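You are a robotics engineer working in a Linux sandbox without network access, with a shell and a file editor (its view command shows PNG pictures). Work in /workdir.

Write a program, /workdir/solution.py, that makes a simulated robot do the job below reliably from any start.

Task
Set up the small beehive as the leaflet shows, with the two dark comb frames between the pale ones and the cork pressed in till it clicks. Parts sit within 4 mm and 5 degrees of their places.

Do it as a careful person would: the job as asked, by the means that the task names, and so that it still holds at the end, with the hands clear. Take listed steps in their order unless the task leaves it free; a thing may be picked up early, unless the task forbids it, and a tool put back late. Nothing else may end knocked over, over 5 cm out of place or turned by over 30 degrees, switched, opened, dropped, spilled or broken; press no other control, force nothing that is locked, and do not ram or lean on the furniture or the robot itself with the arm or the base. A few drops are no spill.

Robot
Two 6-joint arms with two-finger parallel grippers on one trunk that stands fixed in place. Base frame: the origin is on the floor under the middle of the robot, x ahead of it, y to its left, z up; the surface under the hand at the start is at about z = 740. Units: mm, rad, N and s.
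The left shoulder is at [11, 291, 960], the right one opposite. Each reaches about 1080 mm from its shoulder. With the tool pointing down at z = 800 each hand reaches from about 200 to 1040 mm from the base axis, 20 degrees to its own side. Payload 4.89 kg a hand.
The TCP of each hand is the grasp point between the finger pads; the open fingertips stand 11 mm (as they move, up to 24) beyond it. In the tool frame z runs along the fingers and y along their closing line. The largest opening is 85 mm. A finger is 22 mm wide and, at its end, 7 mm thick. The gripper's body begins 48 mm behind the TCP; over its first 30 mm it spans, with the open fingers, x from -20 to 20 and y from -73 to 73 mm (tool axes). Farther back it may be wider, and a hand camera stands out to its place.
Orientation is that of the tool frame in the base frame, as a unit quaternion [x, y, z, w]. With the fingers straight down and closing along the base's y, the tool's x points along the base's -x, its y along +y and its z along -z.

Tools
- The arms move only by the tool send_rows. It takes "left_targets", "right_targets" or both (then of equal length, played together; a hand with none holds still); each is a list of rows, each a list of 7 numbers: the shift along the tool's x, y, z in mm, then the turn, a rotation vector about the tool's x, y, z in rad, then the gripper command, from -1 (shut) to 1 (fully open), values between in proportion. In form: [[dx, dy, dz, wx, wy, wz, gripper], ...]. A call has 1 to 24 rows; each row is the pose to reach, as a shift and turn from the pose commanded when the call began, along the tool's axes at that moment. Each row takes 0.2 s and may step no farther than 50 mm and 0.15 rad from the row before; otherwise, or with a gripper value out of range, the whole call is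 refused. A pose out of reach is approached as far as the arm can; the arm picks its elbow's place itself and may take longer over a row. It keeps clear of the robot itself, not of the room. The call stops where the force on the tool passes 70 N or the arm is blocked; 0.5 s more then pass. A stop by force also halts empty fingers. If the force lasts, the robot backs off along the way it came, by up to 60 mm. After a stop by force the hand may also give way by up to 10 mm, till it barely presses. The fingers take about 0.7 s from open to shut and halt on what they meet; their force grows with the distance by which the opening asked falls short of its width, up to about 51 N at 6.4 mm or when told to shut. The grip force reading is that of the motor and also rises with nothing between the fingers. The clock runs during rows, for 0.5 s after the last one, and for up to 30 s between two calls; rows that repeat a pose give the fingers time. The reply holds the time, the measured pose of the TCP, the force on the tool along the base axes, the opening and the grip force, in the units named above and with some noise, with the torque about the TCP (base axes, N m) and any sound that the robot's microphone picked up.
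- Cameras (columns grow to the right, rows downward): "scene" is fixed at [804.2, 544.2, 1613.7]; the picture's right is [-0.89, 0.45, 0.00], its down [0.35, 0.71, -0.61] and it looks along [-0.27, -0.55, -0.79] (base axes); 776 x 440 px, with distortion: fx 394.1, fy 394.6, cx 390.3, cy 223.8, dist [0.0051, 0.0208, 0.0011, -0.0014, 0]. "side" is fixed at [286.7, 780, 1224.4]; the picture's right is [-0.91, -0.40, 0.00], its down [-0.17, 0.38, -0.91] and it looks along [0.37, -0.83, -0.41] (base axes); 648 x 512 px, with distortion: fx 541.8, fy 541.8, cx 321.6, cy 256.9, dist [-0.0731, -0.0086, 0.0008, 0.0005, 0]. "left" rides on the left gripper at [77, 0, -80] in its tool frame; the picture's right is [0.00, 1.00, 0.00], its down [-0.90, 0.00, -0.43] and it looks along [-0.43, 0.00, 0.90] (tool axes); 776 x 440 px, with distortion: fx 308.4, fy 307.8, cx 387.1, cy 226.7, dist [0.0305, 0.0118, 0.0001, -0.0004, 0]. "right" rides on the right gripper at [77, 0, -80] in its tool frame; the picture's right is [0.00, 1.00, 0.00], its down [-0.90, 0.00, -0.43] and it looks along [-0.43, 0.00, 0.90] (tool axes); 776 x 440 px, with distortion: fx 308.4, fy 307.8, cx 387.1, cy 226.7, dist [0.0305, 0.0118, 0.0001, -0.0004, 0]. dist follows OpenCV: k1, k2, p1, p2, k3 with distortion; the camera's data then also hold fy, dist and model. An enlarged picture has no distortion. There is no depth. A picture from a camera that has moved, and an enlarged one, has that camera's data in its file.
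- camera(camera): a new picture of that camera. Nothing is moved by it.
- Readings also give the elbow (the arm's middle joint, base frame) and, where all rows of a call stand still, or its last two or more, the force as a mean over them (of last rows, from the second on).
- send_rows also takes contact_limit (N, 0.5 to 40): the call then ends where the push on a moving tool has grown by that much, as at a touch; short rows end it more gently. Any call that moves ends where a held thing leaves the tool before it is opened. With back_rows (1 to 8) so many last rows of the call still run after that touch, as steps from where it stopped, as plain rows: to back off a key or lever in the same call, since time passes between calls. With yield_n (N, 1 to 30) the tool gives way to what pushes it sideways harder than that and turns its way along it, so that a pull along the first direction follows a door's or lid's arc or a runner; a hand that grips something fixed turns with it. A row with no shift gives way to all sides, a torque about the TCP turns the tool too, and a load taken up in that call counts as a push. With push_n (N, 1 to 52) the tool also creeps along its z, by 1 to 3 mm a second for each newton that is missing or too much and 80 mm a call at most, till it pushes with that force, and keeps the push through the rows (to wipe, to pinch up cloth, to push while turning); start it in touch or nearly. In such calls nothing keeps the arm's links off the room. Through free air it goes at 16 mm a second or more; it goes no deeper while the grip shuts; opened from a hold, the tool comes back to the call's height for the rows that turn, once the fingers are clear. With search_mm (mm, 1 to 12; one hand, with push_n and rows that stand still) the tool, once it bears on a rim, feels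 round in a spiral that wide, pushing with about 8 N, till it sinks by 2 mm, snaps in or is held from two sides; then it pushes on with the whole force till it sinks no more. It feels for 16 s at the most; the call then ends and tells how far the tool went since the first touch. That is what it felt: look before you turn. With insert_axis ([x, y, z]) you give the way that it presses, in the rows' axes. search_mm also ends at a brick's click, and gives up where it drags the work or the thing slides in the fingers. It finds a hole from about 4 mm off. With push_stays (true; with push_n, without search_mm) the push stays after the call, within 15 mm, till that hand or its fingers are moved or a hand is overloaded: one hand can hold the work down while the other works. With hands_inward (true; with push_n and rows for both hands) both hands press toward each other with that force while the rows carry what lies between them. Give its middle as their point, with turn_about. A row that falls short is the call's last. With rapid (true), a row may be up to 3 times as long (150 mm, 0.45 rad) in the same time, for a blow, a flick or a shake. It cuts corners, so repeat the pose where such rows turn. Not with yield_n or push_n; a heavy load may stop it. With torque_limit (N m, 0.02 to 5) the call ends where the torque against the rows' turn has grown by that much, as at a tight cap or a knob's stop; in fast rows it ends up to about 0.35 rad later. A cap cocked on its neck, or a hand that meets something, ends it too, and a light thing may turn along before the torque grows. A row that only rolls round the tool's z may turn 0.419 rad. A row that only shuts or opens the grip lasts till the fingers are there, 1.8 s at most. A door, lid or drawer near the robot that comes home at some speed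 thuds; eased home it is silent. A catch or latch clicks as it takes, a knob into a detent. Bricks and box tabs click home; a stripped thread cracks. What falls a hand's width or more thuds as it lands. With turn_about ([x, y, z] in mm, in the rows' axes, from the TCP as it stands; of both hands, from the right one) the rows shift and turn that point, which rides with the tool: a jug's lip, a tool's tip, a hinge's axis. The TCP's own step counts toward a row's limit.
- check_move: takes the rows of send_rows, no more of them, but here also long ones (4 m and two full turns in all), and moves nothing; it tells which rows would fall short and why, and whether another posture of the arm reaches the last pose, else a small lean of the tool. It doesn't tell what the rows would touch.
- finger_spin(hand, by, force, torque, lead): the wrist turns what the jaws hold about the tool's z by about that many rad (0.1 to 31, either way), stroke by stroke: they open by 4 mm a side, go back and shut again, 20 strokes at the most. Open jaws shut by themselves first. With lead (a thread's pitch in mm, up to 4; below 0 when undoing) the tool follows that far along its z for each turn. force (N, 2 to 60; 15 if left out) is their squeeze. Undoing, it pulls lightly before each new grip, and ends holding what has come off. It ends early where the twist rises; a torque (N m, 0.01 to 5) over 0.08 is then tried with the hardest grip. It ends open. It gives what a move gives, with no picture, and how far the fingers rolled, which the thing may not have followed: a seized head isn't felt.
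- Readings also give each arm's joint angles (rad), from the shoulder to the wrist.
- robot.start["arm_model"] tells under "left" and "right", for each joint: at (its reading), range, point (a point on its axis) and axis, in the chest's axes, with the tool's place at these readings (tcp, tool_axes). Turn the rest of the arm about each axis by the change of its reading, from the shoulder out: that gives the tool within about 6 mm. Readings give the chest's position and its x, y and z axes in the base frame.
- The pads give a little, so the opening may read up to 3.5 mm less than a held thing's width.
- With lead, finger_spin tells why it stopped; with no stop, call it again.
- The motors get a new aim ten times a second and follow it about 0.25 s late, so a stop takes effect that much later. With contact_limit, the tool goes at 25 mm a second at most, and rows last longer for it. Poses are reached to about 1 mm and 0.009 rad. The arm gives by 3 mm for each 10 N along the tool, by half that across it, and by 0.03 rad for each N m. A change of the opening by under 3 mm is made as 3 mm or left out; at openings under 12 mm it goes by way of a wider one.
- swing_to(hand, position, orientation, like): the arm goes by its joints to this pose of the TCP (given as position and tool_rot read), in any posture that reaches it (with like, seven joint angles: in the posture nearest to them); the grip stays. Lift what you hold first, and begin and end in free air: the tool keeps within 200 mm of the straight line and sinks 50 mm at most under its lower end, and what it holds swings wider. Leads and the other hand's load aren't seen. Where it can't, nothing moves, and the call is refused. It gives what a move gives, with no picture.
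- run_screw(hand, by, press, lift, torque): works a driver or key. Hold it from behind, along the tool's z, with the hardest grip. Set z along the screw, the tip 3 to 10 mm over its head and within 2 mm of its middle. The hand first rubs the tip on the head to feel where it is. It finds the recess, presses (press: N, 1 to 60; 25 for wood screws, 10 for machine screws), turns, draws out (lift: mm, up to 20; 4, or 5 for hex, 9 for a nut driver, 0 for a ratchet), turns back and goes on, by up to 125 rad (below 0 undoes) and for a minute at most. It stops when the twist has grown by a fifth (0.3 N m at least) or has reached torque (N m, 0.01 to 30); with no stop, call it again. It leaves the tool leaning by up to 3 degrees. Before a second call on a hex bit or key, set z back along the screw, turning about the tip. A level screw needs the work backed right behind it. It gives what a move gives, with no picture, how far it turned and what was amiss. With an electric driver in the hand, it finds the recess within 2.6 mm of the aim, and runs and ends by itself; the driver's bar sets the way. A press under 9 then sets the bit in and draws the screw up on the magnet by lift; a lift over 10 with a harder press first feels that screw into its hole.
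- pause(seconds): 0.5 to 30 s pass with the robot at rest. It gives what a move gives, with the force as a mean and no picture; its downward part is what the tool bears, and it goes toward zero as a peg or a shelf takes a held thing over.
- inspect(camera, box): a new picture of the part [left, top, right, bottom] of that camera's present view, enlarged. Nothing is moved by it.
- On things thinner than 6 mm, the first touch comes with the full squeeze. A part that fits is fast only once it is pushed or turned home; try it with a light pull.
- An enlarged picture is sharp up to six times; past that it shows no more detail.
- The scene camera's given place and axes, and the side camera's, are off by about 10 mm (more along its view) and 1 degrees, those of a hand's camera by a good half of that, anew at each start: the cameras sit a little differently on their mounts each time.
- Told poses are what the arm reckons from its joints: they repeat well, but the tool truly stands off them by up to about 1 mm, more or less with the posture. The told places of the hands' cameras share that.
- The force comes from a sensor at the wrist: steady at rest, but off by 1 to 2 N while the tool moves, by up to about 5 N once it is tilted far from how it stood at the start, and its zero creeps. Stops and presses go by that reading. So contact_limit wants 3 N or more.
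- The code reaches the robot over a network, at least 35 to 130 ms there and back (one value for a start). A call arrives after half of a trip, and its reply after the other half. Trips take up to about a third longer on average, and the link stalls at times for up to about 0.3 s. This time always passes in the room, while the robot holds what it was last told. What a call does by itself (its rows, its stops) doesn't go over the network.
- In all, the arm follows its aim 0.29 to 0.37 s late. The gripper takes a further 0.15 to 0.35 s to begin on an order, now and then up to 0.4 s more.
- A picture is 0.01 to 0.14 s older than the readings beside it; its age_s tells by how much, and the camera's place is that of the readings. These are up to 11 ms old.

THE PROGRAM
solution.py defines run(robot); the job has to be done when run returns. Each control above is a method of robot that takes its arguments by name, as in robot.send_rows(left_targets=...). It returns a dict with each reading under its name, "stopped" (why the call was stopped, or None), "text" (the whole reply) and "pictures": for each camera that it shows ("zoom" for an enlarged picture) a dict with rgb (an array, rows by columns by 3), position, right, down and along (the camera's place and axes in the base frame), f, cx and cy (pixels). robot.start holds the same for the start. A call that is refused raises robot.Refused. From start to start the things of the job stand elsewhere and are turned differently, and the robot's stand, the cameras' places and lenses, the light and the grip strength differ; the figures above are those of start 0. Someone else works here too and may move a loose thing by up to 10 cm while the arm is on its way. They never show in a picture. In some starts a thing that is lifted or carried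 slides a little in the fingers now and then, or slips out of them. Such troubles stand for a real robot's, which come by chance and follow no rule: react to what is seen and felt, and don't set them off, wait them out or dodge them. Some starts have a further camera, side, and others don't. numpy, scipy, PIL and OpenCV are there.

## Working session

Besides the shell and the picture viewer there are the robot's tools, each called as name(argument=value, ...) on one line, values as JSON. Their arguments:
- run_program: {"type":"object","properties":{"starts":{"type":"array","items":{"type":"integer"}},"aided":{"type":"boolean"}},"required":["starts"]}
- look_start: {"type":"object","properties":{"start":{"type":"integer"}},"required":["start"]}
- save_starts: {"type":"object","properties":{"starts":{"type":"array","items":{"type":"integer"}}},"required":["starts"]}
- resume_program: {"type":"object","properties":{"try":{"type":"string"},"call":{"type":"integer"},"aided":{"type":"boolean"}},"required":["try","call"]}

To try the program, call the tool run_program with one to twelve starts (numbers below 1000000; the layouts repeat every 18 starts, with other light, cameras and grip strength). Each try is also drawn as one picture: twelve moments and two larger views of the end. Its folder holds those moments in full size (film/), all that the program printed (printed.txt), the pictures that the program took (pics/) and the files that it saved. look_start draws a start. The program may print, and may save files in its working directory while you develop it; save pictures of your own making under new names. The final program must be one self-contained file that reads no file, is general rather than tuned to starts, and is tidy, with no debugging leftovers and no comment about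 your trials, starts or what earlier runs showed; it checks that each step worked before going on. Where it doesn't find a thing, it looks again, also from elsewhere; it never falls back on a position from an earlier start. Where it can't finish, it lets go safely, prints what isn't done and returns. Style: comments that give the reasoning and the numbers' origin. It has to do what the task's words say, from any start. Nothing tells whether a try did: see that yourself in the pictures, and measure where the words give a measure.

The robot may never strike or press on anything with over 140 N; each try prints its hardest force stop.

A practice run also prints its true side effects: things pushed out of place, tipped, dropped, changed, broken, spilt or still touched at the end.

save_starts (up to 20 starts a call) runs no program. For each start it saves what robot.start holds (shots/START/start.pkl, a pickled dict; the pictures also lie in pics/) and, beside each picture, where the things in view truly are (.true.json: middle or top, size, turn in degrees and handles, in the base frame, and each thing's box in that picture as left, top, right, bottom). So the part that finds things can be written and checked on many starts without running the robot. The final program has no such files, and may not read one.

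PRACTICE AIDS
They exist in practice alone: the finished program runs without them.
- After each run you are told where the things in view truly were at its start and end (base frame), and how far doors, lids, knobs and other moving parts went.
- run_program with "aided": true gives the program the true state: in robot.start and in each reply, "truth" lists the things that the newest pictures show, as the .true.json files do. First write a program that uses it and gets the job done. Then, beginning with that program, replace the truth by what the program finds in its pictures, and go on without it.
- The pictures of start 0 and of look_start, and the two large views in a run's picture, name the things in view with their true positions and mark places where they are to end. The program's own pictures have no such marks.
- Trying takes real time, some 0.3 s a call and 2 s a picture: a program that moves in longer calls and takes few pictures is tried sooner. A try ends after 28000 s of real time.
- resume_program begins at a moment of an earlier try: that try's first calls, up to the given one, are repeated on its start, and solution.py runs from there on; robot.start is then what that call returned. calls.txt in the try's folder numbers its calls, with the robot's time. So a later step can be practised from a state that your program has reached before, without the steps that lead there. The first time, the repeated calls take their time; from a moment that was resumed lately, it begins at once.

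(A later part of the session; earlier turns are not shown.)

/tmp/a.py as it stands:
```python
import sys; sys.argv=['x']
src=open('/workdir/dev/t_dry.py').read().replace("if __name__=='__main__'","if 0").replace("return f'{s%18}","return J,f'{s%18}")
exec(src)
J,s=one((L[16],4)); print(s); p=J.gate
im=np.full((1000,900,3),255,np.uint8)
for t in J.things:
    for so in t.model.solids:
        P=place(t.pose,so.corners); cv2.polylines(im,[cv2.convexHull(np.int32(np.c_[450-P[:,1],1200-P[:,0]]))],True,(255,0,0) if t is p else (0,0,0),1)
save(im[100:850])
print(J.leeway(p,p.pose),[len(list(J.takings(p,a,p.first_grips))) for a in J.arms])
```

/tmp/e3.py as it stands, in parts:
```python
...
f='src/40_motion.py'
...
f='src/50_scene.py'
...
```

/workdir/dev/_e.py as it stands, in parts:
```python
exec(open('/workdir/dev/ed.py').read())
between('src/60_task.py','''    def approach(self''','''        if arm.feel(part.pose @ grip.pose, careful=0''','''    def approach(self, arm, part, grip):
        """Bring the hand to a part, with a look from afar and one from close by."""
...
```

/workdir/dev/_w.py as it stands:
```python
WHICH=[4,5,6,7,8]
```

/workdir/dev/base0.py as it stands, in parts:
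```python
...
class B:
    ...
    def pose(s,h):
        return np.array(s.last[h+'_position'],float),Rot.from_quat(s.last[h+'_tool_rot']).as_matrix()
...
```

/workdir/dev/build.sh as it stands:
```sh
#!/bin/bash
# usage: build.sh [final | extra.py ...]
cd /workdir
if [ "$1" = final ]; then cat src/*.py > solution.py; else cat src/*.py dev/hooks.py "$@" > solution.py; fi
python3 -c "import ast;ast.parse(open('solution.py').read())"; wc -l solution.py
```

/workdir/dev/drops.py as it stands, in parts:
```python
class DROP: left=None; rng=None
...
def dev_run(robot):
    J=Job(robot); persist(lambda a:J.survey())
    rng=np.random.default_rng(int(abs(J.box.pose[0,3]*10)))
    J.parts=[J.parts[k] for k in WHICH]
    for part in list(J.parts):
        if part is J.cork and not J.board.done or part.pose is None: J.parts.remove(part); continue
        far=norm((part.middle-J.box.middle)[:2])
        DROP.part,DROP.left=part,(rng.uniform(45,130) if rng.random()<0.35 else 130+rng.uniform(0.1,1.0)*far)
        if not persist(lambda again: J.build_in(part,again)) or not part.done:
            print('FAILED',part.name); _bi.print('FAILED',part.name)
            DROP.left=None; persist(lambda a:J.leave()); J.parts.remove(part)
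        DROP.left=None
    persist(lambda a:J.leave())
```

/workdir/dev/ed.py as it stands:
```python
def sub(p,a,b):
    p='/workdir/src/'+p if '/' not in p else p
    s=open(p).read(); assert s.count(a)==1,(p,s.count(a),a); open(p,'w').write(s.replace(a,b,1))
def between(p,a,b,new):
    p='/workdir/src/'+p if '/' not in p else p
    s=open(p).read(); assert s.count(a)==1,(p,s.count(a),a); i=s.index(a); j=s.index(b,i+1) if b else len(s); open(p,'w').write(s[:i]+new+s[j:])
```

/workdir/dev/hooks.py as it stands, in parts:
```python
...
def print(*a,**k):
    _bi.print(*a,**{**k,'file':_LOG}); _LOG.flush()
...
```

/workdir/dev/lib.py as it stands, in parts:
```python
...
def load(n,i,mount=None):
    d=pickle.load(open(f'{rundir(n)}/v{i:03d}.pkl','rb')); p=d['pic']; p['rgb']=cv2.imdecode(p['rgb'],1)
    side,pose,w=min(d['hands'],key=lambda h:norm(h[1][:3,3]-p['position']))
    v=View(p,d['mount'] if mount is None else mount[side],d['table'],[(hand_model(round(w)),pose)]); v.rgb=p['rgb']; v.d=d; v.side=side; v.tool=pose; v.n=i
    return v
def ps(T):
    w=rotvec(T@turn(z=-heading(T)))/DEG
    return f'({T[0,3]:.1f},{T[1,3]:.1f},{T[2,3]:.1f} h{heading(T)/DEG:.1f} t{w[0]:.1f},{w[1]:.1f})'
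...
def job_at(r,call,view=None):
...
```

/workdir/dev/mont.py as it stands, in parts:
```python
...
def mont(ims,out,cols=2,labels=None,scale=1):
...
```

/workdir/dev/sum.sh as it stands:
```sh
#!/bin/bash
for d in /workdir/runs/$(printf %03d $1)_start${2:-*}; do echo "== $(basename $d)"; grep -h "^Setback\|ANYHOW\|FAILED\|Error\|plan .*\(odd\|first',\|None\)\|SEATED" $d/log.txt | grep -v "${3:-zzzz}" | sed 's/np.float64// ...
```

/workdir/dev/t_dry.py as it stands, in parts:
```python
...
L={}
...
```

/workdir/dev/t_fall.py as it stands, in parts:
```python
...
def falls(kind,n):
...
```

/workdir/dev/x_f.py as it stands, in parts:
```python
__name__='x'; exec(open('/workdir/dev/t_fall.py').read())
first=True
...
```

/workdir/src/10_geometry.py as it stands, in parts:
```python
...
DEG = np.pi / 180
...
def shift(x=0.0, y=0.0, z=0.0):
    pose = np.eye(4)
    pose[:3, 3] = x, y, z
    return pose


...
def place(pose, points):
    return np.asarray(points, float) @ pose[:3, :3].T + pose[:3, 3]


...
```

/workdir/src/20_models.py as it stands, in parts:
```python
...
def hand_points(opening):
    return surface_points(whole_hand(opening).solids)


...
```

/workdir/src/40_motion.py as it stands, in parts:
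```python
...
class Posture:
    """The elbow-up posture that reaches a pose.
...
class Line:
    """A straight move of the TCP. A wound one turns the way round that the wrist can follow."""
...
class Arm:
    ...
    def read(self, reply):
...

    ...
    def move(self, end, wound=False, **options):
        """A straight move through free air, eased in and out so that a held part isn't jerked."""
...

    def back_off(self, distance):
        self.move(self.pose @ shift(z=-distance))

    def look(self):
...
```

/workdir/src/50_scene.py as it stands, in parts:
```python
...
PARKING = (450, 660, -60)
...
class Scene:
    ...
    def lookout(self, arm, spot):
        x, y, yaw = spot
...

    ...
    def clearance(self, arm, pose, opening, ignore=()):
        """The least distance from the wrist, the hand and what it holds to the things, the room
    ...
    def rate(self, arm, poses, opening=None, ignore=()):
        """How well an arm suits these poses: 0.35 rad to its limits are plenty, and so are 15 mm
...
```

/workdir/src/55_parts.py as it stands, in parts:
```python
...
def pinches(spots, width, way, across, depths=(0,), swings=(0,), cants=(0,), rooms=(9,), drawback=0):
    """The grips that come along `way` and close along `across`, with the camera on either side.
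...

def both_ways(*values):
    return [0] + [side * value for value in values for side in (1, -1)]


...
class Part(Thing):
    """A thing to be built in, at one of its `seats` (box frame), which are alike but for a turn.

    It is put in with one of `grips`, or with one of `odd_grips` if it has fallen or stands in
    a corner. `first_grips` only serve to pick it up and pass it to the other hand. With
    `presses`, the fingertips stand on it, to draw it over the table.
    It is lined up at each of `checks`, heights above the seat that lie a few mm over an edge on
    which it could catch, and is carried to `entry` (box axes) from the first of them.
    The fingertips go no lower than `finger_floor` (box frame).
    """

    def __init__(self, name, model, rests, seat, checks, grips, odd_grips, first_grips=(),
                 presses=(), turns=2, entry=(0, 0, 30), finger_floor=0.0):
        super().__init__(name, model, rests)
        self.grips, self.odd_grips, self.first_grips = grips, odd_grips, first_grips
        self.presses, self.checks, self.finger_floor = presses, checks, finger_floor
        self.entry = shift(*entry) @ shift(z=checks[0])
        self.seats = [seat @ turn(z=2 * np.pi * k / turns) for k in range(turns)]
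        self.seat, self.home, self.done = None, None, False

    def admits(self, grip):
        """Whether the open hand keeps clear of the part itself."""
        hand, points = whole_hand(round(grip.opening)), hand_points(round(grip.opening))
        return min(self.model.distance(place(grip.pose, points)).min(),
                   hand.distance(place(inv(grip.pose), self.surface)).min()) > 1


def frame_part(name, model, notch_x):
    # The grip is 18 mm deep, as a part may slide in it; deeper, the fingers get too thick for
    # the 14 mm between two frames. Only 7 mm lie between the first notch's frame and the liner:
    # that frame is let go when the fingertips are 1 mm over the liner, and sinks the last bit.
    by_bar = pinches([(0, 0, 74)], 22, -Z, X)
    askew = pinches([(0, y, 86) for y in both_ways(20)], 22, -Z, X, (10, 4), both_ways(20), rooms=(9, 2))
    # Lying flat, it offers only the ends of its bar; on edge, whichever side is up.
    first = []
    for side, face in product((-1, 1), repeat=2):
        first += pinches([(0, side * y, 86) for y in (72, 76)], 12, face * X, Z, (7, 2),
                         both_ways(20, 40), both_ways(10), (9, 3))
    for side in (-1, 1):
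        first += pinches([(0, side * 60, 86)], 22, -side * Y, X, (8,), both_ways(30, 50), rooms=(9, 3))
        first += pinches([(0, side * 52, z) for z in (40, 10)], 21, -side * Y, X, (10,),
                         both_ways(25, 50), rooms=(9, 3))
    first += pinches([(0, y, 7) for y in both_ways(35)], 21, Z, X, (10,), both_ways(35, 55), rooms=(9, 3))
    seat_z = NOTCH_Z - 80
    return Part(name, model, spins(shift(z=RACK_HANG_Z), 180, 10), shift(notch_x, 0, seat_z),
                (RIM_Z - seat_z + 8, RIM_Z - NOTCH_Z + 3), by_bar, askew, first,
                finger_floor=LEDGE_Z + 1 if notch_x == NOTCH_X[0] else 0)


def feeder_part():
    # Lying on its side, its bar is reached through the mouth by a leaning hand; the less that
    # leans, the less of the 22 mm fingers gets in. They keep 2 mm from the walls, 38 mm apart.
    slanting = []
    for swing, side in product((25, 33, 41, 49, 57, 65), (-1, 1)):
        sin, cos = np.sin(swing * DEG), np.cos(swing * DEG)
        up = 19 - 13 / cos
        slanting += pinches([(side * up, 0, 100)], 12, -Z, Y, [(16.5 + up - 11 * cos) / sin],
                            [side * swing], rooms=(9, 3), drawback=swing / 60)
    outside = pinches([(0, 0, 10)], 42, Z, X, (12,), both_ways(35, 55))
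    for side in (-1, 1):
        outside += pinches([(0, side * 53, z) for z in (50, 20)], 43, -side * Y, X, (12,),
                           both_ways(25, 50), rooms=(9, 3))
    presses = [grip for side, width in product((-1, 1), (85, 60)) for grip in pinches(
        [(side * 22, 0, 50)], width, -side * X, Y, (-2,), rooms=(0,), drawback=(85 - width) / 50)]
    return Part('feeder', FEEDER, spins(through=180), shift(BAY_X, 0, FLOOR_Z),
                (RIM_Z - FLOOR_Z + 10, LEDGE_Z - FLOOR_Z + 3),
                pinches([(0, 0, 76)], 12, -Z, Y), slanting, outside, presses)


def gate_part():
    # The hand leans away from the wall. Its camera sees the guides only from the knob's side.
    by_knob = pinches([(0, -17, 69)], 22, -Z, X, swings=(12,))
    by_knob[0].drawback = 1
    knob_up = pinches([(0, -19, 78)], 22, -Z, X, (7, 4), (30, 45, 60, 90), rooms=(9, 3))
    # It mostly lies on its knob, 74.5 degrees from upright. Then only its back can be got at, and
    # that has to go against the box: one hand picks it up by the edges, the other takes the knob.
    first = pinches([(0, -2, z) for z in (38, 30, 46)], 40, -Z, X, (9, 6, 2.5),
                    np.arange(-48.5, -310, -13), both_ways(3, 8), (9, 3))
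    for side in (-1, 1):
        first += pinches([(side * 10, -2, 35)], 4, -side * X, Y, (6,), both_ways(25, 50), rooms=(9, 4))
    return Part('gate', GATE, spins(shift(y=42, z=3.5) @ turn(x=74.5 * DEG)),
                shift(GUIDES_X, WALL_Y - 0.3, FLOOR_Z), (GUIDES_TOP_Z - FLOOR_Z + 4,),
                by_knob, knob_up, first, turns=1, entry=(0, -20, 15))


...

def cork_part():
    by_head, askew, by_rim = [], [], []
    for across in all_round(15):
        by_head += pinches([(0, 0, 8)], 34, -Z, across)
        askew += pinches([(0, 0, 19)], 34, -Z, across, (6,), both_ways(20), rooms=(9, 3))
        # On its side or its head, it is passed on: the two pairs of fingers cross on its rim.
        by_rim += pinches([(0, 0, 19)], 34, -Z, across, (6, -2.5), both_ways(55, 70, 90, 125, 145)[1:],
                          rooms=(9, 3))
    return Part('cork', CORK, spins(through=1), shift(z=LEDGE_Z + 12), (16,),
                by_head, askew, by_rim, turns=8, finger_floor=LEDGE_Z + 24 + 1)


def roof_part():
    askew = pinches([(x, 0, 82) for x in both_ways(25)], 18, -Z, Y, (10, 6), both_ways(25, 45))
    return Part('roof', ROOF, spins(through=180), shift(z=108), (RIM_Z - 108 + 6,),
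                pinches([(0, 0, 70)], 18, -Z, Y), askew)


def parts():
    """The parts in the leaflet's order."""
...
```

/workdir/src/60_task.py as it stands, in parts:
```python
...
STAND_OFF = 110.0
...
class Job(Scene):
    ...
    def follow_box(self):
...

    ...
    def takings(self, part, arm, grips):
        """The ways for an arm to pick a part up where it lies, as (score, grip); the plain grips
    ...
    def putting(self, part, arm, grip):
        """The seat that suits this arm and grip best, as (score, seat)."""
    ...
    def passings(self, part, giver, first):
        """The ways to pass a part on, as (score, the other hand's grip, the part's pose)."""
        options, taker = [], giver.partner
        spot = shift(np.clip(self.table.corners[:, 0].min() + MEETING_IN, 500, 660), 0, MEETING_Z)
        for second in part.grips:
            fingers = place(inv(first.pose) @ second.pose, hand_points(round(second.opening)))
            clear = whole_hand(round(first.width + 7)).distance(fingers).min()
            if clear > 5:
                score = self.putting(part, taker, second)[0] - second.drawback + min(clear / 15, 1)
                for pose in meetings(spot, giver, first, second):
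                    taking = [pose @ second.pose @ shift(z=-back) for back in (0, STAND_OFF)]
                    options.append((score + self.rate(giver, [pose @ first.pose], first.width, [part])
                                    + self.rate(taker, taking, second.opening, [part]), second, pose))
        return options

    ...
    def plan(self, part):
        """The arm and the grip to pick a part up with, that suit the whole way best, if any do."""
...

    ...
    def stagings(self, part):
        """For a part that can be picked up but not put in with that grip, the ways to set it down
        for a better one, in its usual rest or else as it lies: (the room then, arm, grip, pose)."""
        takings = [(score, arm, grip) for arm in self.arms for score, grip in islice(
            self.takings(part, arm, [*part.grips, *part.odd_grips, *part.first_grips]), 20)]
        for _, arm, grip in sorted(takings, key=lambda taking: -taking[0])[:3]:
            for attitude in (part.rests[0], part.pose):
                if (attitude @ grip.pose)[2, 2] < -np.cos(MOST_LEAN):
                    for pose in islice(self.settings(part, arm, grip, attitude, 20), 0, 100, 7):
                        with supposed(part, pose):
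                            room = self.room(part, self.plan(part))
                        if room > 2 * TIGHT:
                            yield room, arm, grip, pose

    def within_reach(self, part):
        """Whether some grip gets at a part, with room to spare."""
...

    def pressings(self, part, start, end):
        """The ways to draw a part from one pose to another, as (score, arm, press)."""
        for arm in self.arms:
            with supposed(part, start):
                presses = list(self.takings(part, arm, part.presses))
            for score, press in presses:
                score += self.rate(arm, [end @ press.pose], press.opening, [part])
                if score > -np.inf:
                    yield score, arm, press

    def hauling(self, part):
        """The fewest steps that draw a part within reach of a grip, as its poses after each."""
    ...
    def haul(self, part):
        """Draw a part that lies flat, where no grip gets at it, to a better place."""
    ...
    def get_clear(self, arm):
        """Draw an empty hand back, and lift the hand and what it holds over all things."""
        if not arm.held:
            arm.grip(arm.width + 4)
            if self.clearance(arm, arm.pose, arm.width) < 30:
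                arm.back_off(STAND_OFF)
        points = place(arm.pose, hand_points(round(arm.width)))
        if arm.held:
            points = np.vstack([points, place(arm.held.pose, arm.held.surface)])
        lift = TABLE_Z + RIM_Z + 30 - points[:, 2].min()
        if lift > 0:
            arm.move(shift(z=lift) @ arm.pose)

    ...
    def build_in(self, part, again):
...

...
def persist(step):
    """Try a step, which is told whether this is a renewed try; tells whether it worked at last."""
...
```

View /workdir/pics/a.png

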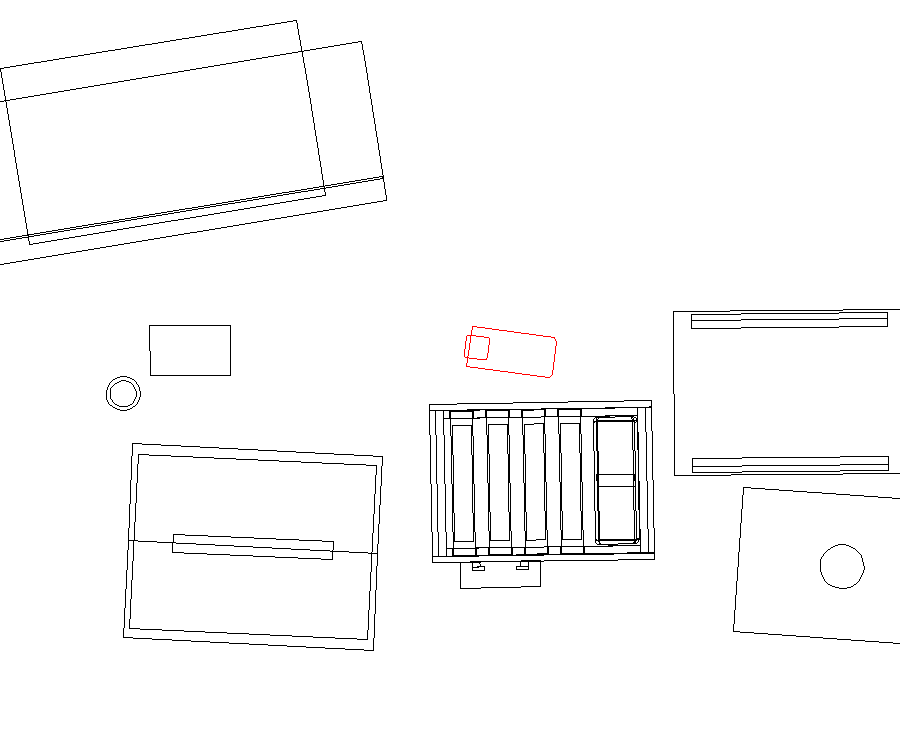

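```bash
cd /workdir && cat > /tmp/e.py <<'E'
exec(open('/workdir/dev/ed.py').read())
sub('55_parts.py','''def both_ways(*values):''','''def presses(spots, widths, across):
    """The fingertips standing on either of two opposite faces of a part, as far apart as may be."""
    way = np.subtract(*spots) / norm(np.subtract(*spots))
    return [grip for (spot, side), width in product(zip(spots, (-1, 1)), widths) for grip in pinches(
        [spot], width, side * way, across, (-2,), rooms=(0,), drawback=(widths[0] - width) / 50)]


def both_ways(*values):''')
sub('55_parts.py','''    presses = [grip for side, width in product((-1, 1), (85, 60)) for grip in pinches(
        [(side * 22, 0, 50)], width, -side * X, Y, (-2,), rooms=(0,), drawback=(85 - width) / 50)]
''','')
sub('55_parts.py','''pinches([(0, 0, 76)], 12, -Z, Y), slanting, outside, presses)''','''pinches([(0, 0, 76)], 12, -Z, Y), slanting, outside,
                presses([(22, 0, 50), (-22, 0, 50)], (85, 60), Y))''')
sub('55_parts.py','''                by_knob, knob_up, first, turns=1, entry=(0, -20, 15))''','''                by_knob, knob_up, first, presses([(0, 0, 44), (0, -4, 32)], (35,), Z),
                turns=1, entry=(0, -20, 15))''')
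sub('55_parts.py','''by_bar, askew, first,
''','''by_bar, askew, first,
                presses([(11, 0, 86), (-11, 0, 86)], (85, 60), Y),
''')
sub('55_parts.py','''                          rooms=(9, 3))
    return Part('cork\'''','''                          rooms=(9, 3))
        for side in (-1, 1):
            by_rim += pinches([(0, 0, 13)], 26, side * across, Z, (4,), rooms=(9, 3), drawback=0.5)
    return Part('cork\'''')
s=open('/workdir/src/55_parts.py').read()
i=s.index('def cork_part'); j=s.index('def roof_part')
s=s[:i]+s[i:j].replace('by_rim','first').replace('                          rooms=(9, 3))','                         rooms=(9, 3))')+s[j:]
open('/workdir/src/55_parts.py','w').write(s)
sub('55_parts.py',"""                 presses=(), turns=2""","""                 drags=(), turns=2""")
sub('55_parts.py',"self.presses, self.checks, self.finger_floor = presses, checks","self.drags, self.checks, self.finger_floor = drags, checks")
sub('55_parts.py',"`presses`, the fingertips","`drags`, the fingertips")
sub('60_task.py',"part.presses","part.drags")
E
python3 /tmp/e.py; python3 /tmp/a.py; cat dev/t_fall.py | head -60
```

```text
16 (34:16) seed 4 18s r r r r l None(0) FAIL gate: no arm can take the gate as it lies
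25.443541697822525 [0, 0]
exec(open('/workdir/dev/lib.py').read())
import os
def jobs():
    seen=set()
    for d in sorted(glob.glob('/workdir/runs/0*_start*'),reverse=True):
        st=sorted(glob.glob(d+'/state*.pkl')); s=int(d.split('start')[1]); r=int(os.path.basename(d)[:3])
        if not st or s%18 in seen: continue
        try: J=job_at(f'{r}:{s}',int(st[0][-7:-4]))
        except Exception as e: continue
        if any(p.done or p.pose is None for p in J.parts): continue
        seen.add(s%18); yield s,J
REST={'feeder':(4,[turn(y=np.pi/2),turn(y=-np.pi/2)]),'feeder_end':(4,[turn(x=np.pi/2),turn(x=np.pi)]),'frame':(1,[turn(y=np.pi/2)]),'frame_up':(1,[np.eye(4),turn(x=np.pi)]),
 'gate':(5,[turn(x=74.5*DEG)]),'gate_back':(5,[turn(x=-90*DEG)]),'cork':(7,[turn(x=np.pi)]),'cork_side':(7,[turn(x=70*DEG)]),'board':(6,[turn(x=180*DEG-13*DEG)]),'roof':(8,[np.eye(4)])}
def falls(kind,n):
    k,rests=REST[kind]; rng=np.random.default_rng(1)
    for s,J in jobs():
        for p in J.parts[:k]: p.seat=p.seats[0]; p.done=True
        J.follow_box(); p=J.parts[k]; home=p.middle.copy(); p.model=p.fallen_model; stood={t:t.pose for t in J.things}
        for i in range(n):
            for t in J.things: t.pose=stood[t]
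            for _ in range(500):
                T=turn(z=rng.uniform(0,7))@rests[rng.integers(len(rests))]@shift(*-p.model.middle)
                c=home+(J.box.middle-home)*rng.uniform(0,1)+rng.normal(size=3)*70
                T=shift(c[0],c[1],TABLE_Z-place(T,p.model.corners)[:,2].min())@T; P=place(T,p.surface)
                if J.table.distance(P).max()<-10 and all(m.distance(place(inv(a),P)).min()>1 and p.model.distance(place(inv(T)@a,surface_points(m.solids))).min()>1 for m,a in J.others(p)) and not BOX.hides(place(inv(J.box.pose),P),np.array([0,0,2000.])).any() and (abs(place(inv(J.box.pose),T[:3,3])[:2])>(105,73)).any(): break
            else: continue
            p.pose=T; p.fallen=True; yield s,J,p
if __name__=='__main__':
  for kind in sys.argv[2:]:
    res=[]; t0=time.time()
    for s,J,p in falls(kind,int(sys.argv[1])):
        pl=J.plan(p); r=J.room(p,pl); how='ok' if r>=TIGHT else 'tight' if pl else 'none'
        if pl is None and J.staging(p): how='staged'
        elif r<TIGHT:
            for b in (J.roof,J.board,J.feeder):
                if not b.done and b is not p and norm(b.middle-p.middle)<b.model.radius+150 and J.clearing(p,b) is not None: how='room'
        res.append(how)
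    print(kind,{h:res.count(h) for h in set(res)},f'{(time.time()-t0)/len(res):.1f}s each',flush=True)
```

```bash
cd /workdir && cat >> /tmp/a.py <<'E'
for g in p.drags:
    pick=p.pose@g.pose; print(pick[:3,2],p.admits(g),place(pick,hand_points(g.width))[:,2].min(),[(round(J.clearance(a,pick,35,[p,a.partner]),1),round(Posture(a,pick).spare,2)) for a in J.arms])
E
python3 /tmp/a.py | sed 's/np.float64//g'
```

```text
16 (34:16) seed 4 18s r r r r l None(0) FAIL gate: no arm can take the gate as it lies
25.443541697822525 [0, 0]
[-0.11 -0.82 -0.56] False 750.1996960700801 [((27.7), (0.39)), ((27.7), (-0.2))]
[-0.11 -0.82 -0.56] False 750.1996960700801 [(40, (-0.01)), (40, (-0.2))]
[0.11 0.82 0.56] False 612.5288482967666 [((-202.5), (-1.6)), ((-220.4), (-0.23))]
[0.11 0.82 0.56] False 612.5288482967666 [((-202.5), (-1.6)), ((-220.4), (-0.23))]
```

```bash
cd /workdir && sed -i 's/presses(\[(0, 0, 44), (0, -4, 32)\], (35,), Z)/presses([(0, 0, 36), (0, -4, 36)], (30,), Z)/' src/55_parts.py; python3 /tmp/a.py | sed 's/np.float64//g' | head -1; cat > dev/t_dryfall.py <<'E'
import sys; ARGS=sys.argv[1:]
exec(open('/workdir/dev/t_dry.py').read().replace("if __name__=='__main__'","if 0"))
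src=open('/workdir/dev/t_fall.py').read(); exec(src[src.index('def jobs'):src.index("if __name__")])
def kind_(kind):
    res=[]; t0=time.time()
    for s,J,p in falls(kind,int(ARGS[0])):
        p.done=False; p.astray=False; p.home=None; T=p.pose; p.model=p.fallen_model
        for a in J.arms: a.held=None; a.pose=a.aim=J.lookout(a,PARKING); a.width=a.opening=85
        try: J.build_in(p,False); res.append('ok')
        except Setback as e:
            res.append(str(e)); pickle.dump({t.name:T if t is p else t.pose for t in J.things}|{'part':p.name,'s':s},open(f'/tmp/fail_{kind}_{len(res)}.pkl','wb'))
    return f'{kind} { {h:res.count(h) for h in set(res)} } {(time.time()-t0)/len(res):.1f}s each'
with mp.get_context('fork').Pool(2) as p:
    for x in p.imap_unordered(kind_,ARGS[1:]): print(x,flush=True)
E
rm -f /tmp/fail_*; OMP_NUM_THREADS=1 OPENBLAS_NUM_THREADS=1 timeout 3000 python3 dev/t_dryfall.py 2 gate gate_back cork_side cork frame feeder feeder_end frame_up board
```

```text
16 (34:16) seed 4 19s r r r r l None(0) FAIL gate: no arm can take the gate as it lies
gate {'no arm can take the gate as it lies': 1, 'ok': 35} 6.5s each
gate_back {'no arm can take the gate as it lies': 4, 'out of reach': 2, 'ok': 30} 9.1s each
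Still running in the background as job /tmp/bash_jobs.1000/92a734a88490 (pid 4725).
```

```bash
cd /workdir && cat >> /tmp/a.py <<'E'
print(list(J.pressings(p,p.pose,p.pose)),J.within_reach(p),[ps(x) for x in J.hauling(p)])
E
python3 /tmp/a.py | sed 's/np.float64//g' | cut -c1-250
```

```text
16 (34:16) seed 4 31s r r r r l None(0) FAIL gate: no arm can take the gate as it lies
25.443541697822525 [0, 0]
[ 0.04  0.26 -0.96] True 749.5438335911042 [((-3.4), (0.57)), ((-3.4), (1.12))]
[ 0.04  0.26 -0.96] True 749.5438335911042 [((-2.6), (0.33)), ((-2.6), (0.26))]
[-0.04 -0.26  0.96] True 521.6942865258997 [((-317.0), (-1.21)), ((-310.4), (-1.16))]
[-0.04 -0.26  0.96] True 521.6942865258997 [((-317.0), (-1.21)), ((-310.4), (-1.16))]
[] False []
```

```bash
cd /workdir && cat > /tmp/e.py <<'E'
exec(open('/workdir/dev/ed.py').read())
between('55_parts.py','def presses(spots','def both_ways','''def presses(spots, widths, across):
    """The fingertips standing on either of two opposite faces of a part, as far apart as may be."""
    way, grips = np.subtract(*spots) / norm(np.subtract(*spots)), []
    for (spot, side), width in product(zip(spots, (-1, 1)), widths):
        grips += pinches([spot], width, side * way, across, (-2, -6), both_ways(20), rooms=(0,),
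                         drawback=(widths[0] - width) / 50)
    return grips


''')
E
python3 /tmp/e.py; python3 /tmp/a.py | sed 's/np.float64//g' | cut -c1-250 | head -1; sleep 420; cat /tmp/bash_jobs.1000/92a734a88490/stdout
```

```text
16 (34:16) seed 4 36s r r r r l None(0) r l l
16 (34:16) seed 4 19s r r r r l None(0) FAIL gate: no arm can take the gate as it lies
gate {'no arm can take the gate as it lies': 1, 'ok': 35} 6.5s each
gate_back {'no arm can take the gate as it lies': 4, 'out of reach': 2, 'ok': 30} 9.1s each
cork {'ok': 36} 8.3s each
cork_side {'ok': 36} 12.0s each
feeder {'no arm can take the feeder as it lies': 1, 'out of reach': 3, 'ok': 32} 2.9s each
frame {'ok': 35} 5.1s each
frame_up {'no arm can take the second pale frame as it lies': 2, 'out of reach': 4, 'ok': 30} 2.5s each
feeder_end {'no arm can take the feeder as it lies': 2, 'no clear way for the left arm': 2, 'out of reach': 1, 'ok': 31} 3.8s each
board {'no arm can take the crown board as it lies': 36} 0.5s each
```

```bash
cd /workdir && cat > dev/t_dryfail.py <<'E'
import sys,traceback; ARGS=sys.argv[1:]
exec(open('/workdir/dev/t_dry.py').read().replace("if __name__=='__main__'","if 0"))
def case(f):
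    F=pickle.load(open(f,'rb')); r,s,c=L[F['s']%18]; J=job_at(f'{r}:{s}',c)
    for t in J.things: t.pose=F[t.name]
    p=next(p for p in J.parts if p.name==F['part']); p.fallen=True; p.model=p.fallen_model
    for q in J.parts[:J.parts.index(p)]: q.done=True; q.seat=q.seats[0]
    im=np.full((400,400,3),255,np.uint8); m=p.middle
    for t in J.things:
        for so in t.model.solids:
            P=place(t.pose,so.corners)-m; cv2.polylines(im,[cv2.convexHull(np.int32(np.c_[200-P[:,1]*.8,200-P[:,0]*.8]))],True,(255,0,0) if t is p else (0,0,0),1)
    try: J.build_in(p,False); return f[10:]+' ok',im
    except Setback as e: return f'{f[10:]} {m.round()} {e} '+'>'.join(x.name for x in traceback.extract_tb(e.__traceback__)[2:]),im
with mp.get_context('fork').Pool(2) as p: R=p.map(case,sorted(glob.glob('/tmp/fail_[fg]*')),1)
for r in R: print(r[0])
R=[r for r in R if 'no arm' in r[0]]; mont([r[1] for r in R],'/workdir/pics/a.png',4,labels=[r[0].split()[0] for r in R])
E
OMP_NUM_THREADS=1 OPENBLAS_NUM_THREADS=1 python3 dev/t_dryfail.py
```

```text
multiprocessing.pool.RemoteTraceback: 
"""
Traceback (most recent call last):
  File "/workdir/dev/t_dryfail.py", line 11, in case
    P=place(t.pose,so.corners)-m; cv2.polylines(im,[cv2.convexHull(np.int32(np.c_[200-P[:,1]*.8,200-P[:,0]*.8]))],True,(255,0,0) if t is p else (0,0,0),1)
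      ~~~~~^^^^^^^^^^^^^^^^^^^
  File "/workdir/src/10_geometry.py", line 27, in place
    return np.asarray(points, float) @ pose[:3, :3].T + pose[:3, 3]
                                       ~~~~^^^^^^^^
TypeError: 'NoneType' object is not subscriptable
"""

The above exception was the direct cause of the following exception:

Traceback (most recent call last):
  File "/workdir/dev/t_dryfail.py", line 14, in <module>
    with mp.get_context('fork').Pool(2) as p: R=p.map(case,sorted(glob.glob('/tmp/fail_[fg]*')),1)
                                                ~~~~~^^^^^^^^^^^^^^^^^^^^^^^^^^^^^^^^^^^^^^^^^^^^^
TypeError: 'NoneType' object is not subscriptable
```

View /workdir/pics/a.png

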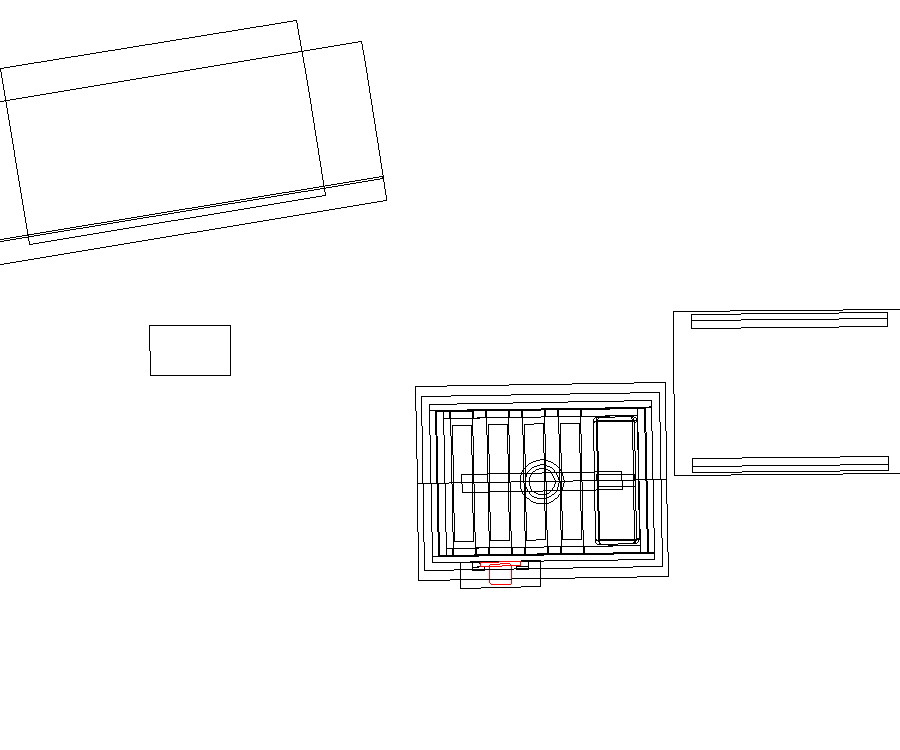

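```bash
cd /workdir && sed -i 's/        for so in t.model.solids:/        for so in t.model.solids if t.pose is not None else ():/' dev/t_dryfail.py; OMP_NUM_THREADS=1 OPENBLAS_NUM_THREADS=1 python3 dev/t_dryfail.py
```

```text
feeder_17.pkl [685. 188. 762.] out of reach put_in>back_off>move>_send
feeder_18.pkl [579. 161. 762.] out of reach put_in>back_off>move>_send
feeder_4.pkl [752. 120. 762.] out of reach fetch>restage>shift_part>put_back>get_clear>move>_send
feeder_5.pkl [626.  89. 762.] no arm can take the feeder as it lies fetch
feeder_end_13.pkl [739. 149. 790.] no clear way for the left arm put_in>bring>go>park>go
feeder_end_2.pkl [570. -81. 804.] no arm can take the feeder as it lies fetch
feeder_end_24.pkl [434.  36. 804.] no arm can take the feeder as it lies fetch
feeder_end_29.pkl [660. 107. 790.] no clear way for the left arm put_in>bring>go>park>go
feeder_end_6.pkl [614.  76. 790.] out of reach hand_over>back_off>move>_send
frame_up_1.pkl [577. -91. 786.] no arm can take the second pale frame as it lies fetch
frame_up_13.pkl [ 598. -186.  786.] no arm can take the second pale frame as it lies fetch
frame_up_16.pkl [ 752. -202.  786.] out of reach hand_over>back_off>move>_send
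frame_up_21.pkl [ 654. -133.  786.] out of reach hand_over>back_off>move>_send
frame_up_33.pkl [ 640. -255.  786.] out of reach hand_over>back_off>move>_send
frame_up_6.pkl [ 611. -227.  786.] out of reach hand_over>back_off>move>_send
gate_7.pkl ok
gate_back_12.pkl [834. -53. 751.] no arm can take the gate as it lies fetch
gate_back_2.pkl ok
gate_back_20.pkl [613. 216. 751.] out of reach put_in>back_off>move>_send
gate_back_23.pkl [636. 211. 751.] no arm can take the gate as it lies fetch
gate_back_28.pkl [598.  87. 751.] out of reach put_in>back_off>move>_send
gate_back_5.pkl [621.  43. 751.] out of reach put_in>back_off>move>_send
```

View /workdir/pics/a.png

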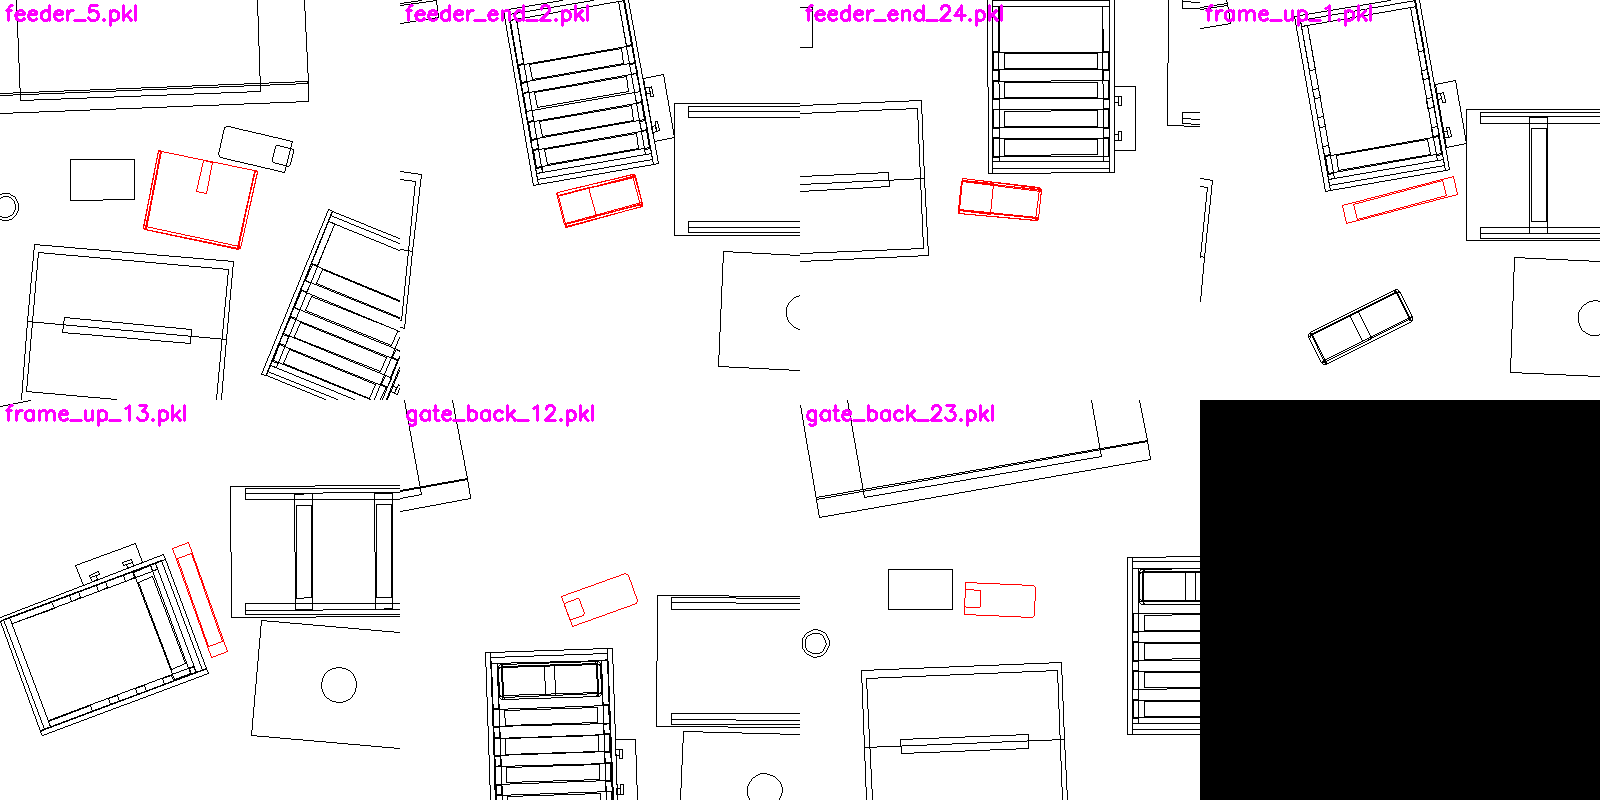

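```bash
cd /workdir && cat > /tmp/a.py <<'E'
exec(open('/workdir/dev/t_dry.py').read().replace("if __name__=='__main__'","if 0"))
for f in ('gate_back_12','gate_back_23'):
    F=pickle.load(open(f'/tmp/fail_{f}.pkl','rb')); r,s,c=L[F['s']%18]; J=job_at(f'{r}:{s}',c)
    for t in J.things: t.pose=F[t.name]
    p=J.gate; print(f,s%18)
    for a in J.arms:
        print(a.side,'take',[(round(np.arccos(-g.pose[2,2])/DEG),round(s,1)) for s,g in J.takings(p,a,p.odd_grips)])
        print(a.side,'put',[(round(np.arccos(-g.pose[2,2])/DEG),int(g.pose[0,1]),round(J.putting(p,a,g)[0],1)) for g in p.odd_grips if g.drawback==0])
for k in sorted(L):
    r,s,c=L[k]; J=job_at(f'{r}:{s}',c); p=J.gate
    for q in J.parts[:5]: q.done=True; q.seat=q.seats[0]
    J.follow_box(); print(k,[(a.side[0],round(np.arccos(-g.pose[2,2])/DEG),int(g.pose[0,1])) for a in J.arms for g in p.odd_grips if g.drawback==0 and J.putting(p,a,g)[0]>-np.inf])
E
python3 /tmp/a.py | sed "s/np.float64//g; s/[(),']//g" | cut -c1-250
```

```text
gate_back_12 2
left take []
left put [30 1 0.9 30 -1 0.7 45 1 -inf 45 -1 -inf 60 1 -inf 60 -1 -inf 90 1 -inf 90 -1 -inf]
right take []
right put [30 1 1.0 30 -1 1.0 45 1 1.1 45 -1 1.1 60 1 0.9 60 -1 0.8 90 1 -inf 90 -1 -inf]
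gate_back_23 15
left take [90 0.9 90 0.9 90 0.8 90 0.8 90 0.7 90 0.7 60 0.1 60 0.1 90 0.7 90 0.7 60 0.0 60 0.1 60 -0.3 60 -0.2 60 -0.3 60 -0.2]
left put [30 1 0.9 30 -1 0.7 45 1 -inf 45 -1 -inf 60 1 -inf 60 -1 -inf 90 1 -inf 90 -1 -inf]
right take [90 0.6 90 0.8 90 0.5 90 0.7 90 0.4 90 0.6 90 0.4 90 0.5]
right put [30 1 1.0 30 -1 1.1 45 1 1.1 45 -1 -inf 60 1 -inf 60 -1 -inf 90 1 -inf 90 -1 -inf]
0 [l 30 1 l 30 -1 l 45 1 l 45 -1 l 60 1 l 60 -1 r 30 1 r 30 -1 r 45 1 r 45 -1 r 60 1 r 60 -1]
1 [l 30 1 l 30 -1 r 30 1]
2 [l 30 1 l 30 -1 r 30 1 r 30 -1 r 45 1 r 45 -1 r 60 1 r 60 -1]
3 [l 30 1 l 30 -1 r 30 1 r 30 -1]
4 [l 30 1 l 30 -1 r 30 1 r 30 -1 r 45 1 r 45 -1 r 60 1]
5 [l 30 -1 l 45 -1 l 60 -1 r 30 1 r 30 -1 r 45 1 r 45 -1 r 60 1 r 60 -1]
6 [l 30 1 l 30 -1 l 45 1 l 45 -1 l 60 1 l 60 -1 r 30 1 r 30 -1 r 45 1 r 45 -1]
7 [r 30 1 r 30 -1 r 45 1]
8 [l 30 1 l 30 -1 l 45 1 l 45 -1 l 60 1 l 60 -1 r 30 1 r 30 -1 r 45 1 r 45 -1 r 60 1 r 60 -1]
9 [l 30 1 l 30 -1 l 45 1 l 45 -1 r 30 1 r 30 -1 r 45 1 r 45 -1 r 60 1]
10 [l 30 1 l 30 -1 l 45 1 l 45 -1]
11 [l 30 1 l 30 -1 l 45 1 l 45 -1 l 60 1 l 60 -1 r 30 1 r 30 -1]
12 [l 30 1 l 30 -1 l 45 1 l 45 -1 r 30 1 r 30 -1 r 45 1 r 45 -1]
13 [r 30 1 r 30 -1 r 45 1 r 45 -1 r 60 1]
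14 [l 30 1 l 30 -1 l 45 1 l 45 -1 l 60 1 l 60 -1 r 30 1 r 30 -1 r 45 1 r 45 -1 r 60 1 r 60 -1]
15 [l 30 1 l 30 -1 r 30 1 r 30 -1 r 45 1]
16 [l 30 1 l 30 -1 l 45 1 l 45 -1 l 60 1 l 60 -1 r 30 1 r 30 -1 r 45 1 r 45 -1 r 60 1 r 60 -1]
17 [l 30 1 l 30 -1 r 30 1 r 30 -1 r 45 1 r 45 -1 r 60 1]
```

```bash
cd /workdir && cat > /tmp/e.py <<'E'
exec(open('/workdir/dev/ed.py').read())
sub('40_motion.py','''    def back_off(self, distance):
        self.move(self.pose @ shift(z=-distance))
''','''    def toward(self, end):
        """Move toward a pose, as far as the joints allow."""
        poses = map(Line(self, self.pose, end).at, np.linspace(1, 0, 11))
        self.move(next((pose for pose in poses if Posture(self, pose).spare > 0.02), self.pose))

    def back_off(self, distance):
        self.toward(self.pose @ shift(z=-distance))
''')
sub('60_task.py',"            arm.move(shift(z=lift) @ arm.pose)","            arm.toward(shift(z=lift) @ arm.pose)")
sub('60_task.py',"0, 100, 7):","0, 700, 7):")
sub('60_task.py',"""                    taking = [pose @ second.pose @ shift(z=-back) for back in (0, STAND_OFF)]
                    options.append((score + self.rate(giver, [pose @ first.pose], first.width, [part])
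""","""                    giving, taking = ([pose @ grip.pose @ shift(z=-back) for back in (0, STAND_OFF)]
                                      for grip in (first, second))
                    options.append((score + self.rate(giver, giving, first.width, [part])
""")
E
python3 /tmp/e.py; OMP_NUM_THREADS=1 OPENBLAS_NUM_THREADS=1 python3 dev/t_dryfail.py | grep -v " ok"
```

```text
feeder_5.pkl [626.  89. 762.] no arm can take the feeder as it lies fetch
feeder_end_2.pkl [570. -81. 804.] no arm can take the feeder as it lies fetch
feeder_end_24.pkl [434.  36. 804.] no arm can take the feeder as it lies fetch
frame_up_1.pkl [577. -91. 786.] no arm can take the second pale frame as it lies fetch
frame_up_13.pkl [ 598. -186.  786.] no arm can take the second pale frame as it lies fetch
gate_back_12.pkl [834. -53. 751.] no arm can take the gate as it lies fetch
```

```bash
cd /workdir && cat > /tmp/a.py <<'E'
exec(open('/workdir/dev/t_dry.py').read().replace("if __name__=='__main__'","if 0"))
for f in ('gate_back_12',):
    F=pickle.load(open(f'/tmp/fail_{f}.pkl','rb')); r,s,c=L[F['s']%18]; J=job_at(f'{r}:{s}',c)
    for t in J.things: t.pose=F[t.name]
    p=J.gate; print(len(list(J.pressings(p,p.pose,p.pose))),J.within_reach(p),[ps(x) for x in J.hauling(p)])
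    J.haul(p); print(J.plan(p))
    for a in J.arms:
        print(a.side,'take',[(round(np.arccos(-g.pose[2,2])/DEG),round(s,1)) for s,g in J.takings(p,a,p.odd_grips+p.first_grips)])
    print(len(list(islice(J.stagings(p),5))))
E
python3 /tmp/a.py | sed "s/np.float64//g; s/[()']//g" | cut -c1-250
```

```text
0 False []
None
left take []
right take []
0
```

```bash
cd /workdir && cat >> /tmp/a.py <<'E'
for g in p.drags:
    pick=p.pose@g.pose
    if pick[2,2]<0: print(pick[:3,2],p.admits(g),place(pick,hand_points(g.width))[:,2].min(),[(round(J.clearance(a,pick,30,[p,a.partner]),1),round(Posture(a,pick).spare,2)) for a in J.arms])
print(ps(p.pose))
E
python3 /tmp/a.py | sed "s/np.float64//g; s/[()']//g" | cut -c1-250 | tail -13
```

```text
[-0.  0. -1.] True 746.0 [-2.9, 0.24, -2.9, 0.73]
[-0.  0. -1.] True 746.0 [3.0, 0.24, 3.0, -0.02]
[-0.32 -0.12 -0.94] False 742.1171636649894 [6.4, -0.37, 6.4, -0.25]
[-0.32 -0.12 -0.94] False 742.1171636649894 [30.1, -0.37, 30.1, -0.25]
[ 0.32  0.12 -0.94] False 742.1171636649894 [-3.7, 0.7, -3.7, 1.17]
[ 0.32  0.12 -0.94] False 742.1171636649894 [-3.7, 0.7, -3.7, -0.01]
[-0.  0. -1.] True 750.0 [-2.9, 0.24, -2.9, 0.73]
[-0.  0. -1.] True 750.0 [3.0, 0.24, 3.0, -0.02]
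[-0.32 -0.12 -0.94] True 745.8759341481331 [9.6, -0.37, 9.6, -0.26]
[-0.32 -0.12 -0.94] True 745.8759341481331 [30.6, -0.37, 30.6, -0.26]
[ 0.32  0.12 -0.94] True 745.8759341481331 [-3.0, 0.71, -3.0, 1.17]
[ 0.32  0.12 -0.94] True 745.8759341481331 [-3.0, 0.71, -3.0, -0.01]
849.2,-94.5,740.0 h19.8 t-84.7,-30.5
```

```bash
cd /workdir && python3 - <<'E'
exec(open('/workdir/dev/ed.py').read())
sub('/workdir/dev/drops.py',"        if not persist(lambda again: J.build_in","        if part is J.board and globals().get('NOBOARD'): DROP.left=None\n        if part is J.cork: DROP.left=130+rng.uniform(0.2,0.8)*far\n        if not persist(lambda again: J.build_in")
sub('/workdir/dev/drops.py',"J.parts.remove(part)\n        DROP.left=None","J.parts.remove(part); part.pose=None\n        DROP.left=None")
E
echo "WHICH=[5,6,7]; NOBOARD=1" > dev/_w.py; dev/build.sh dev/_w.py dev/drops.py
```

```text
2433 solution.py
```

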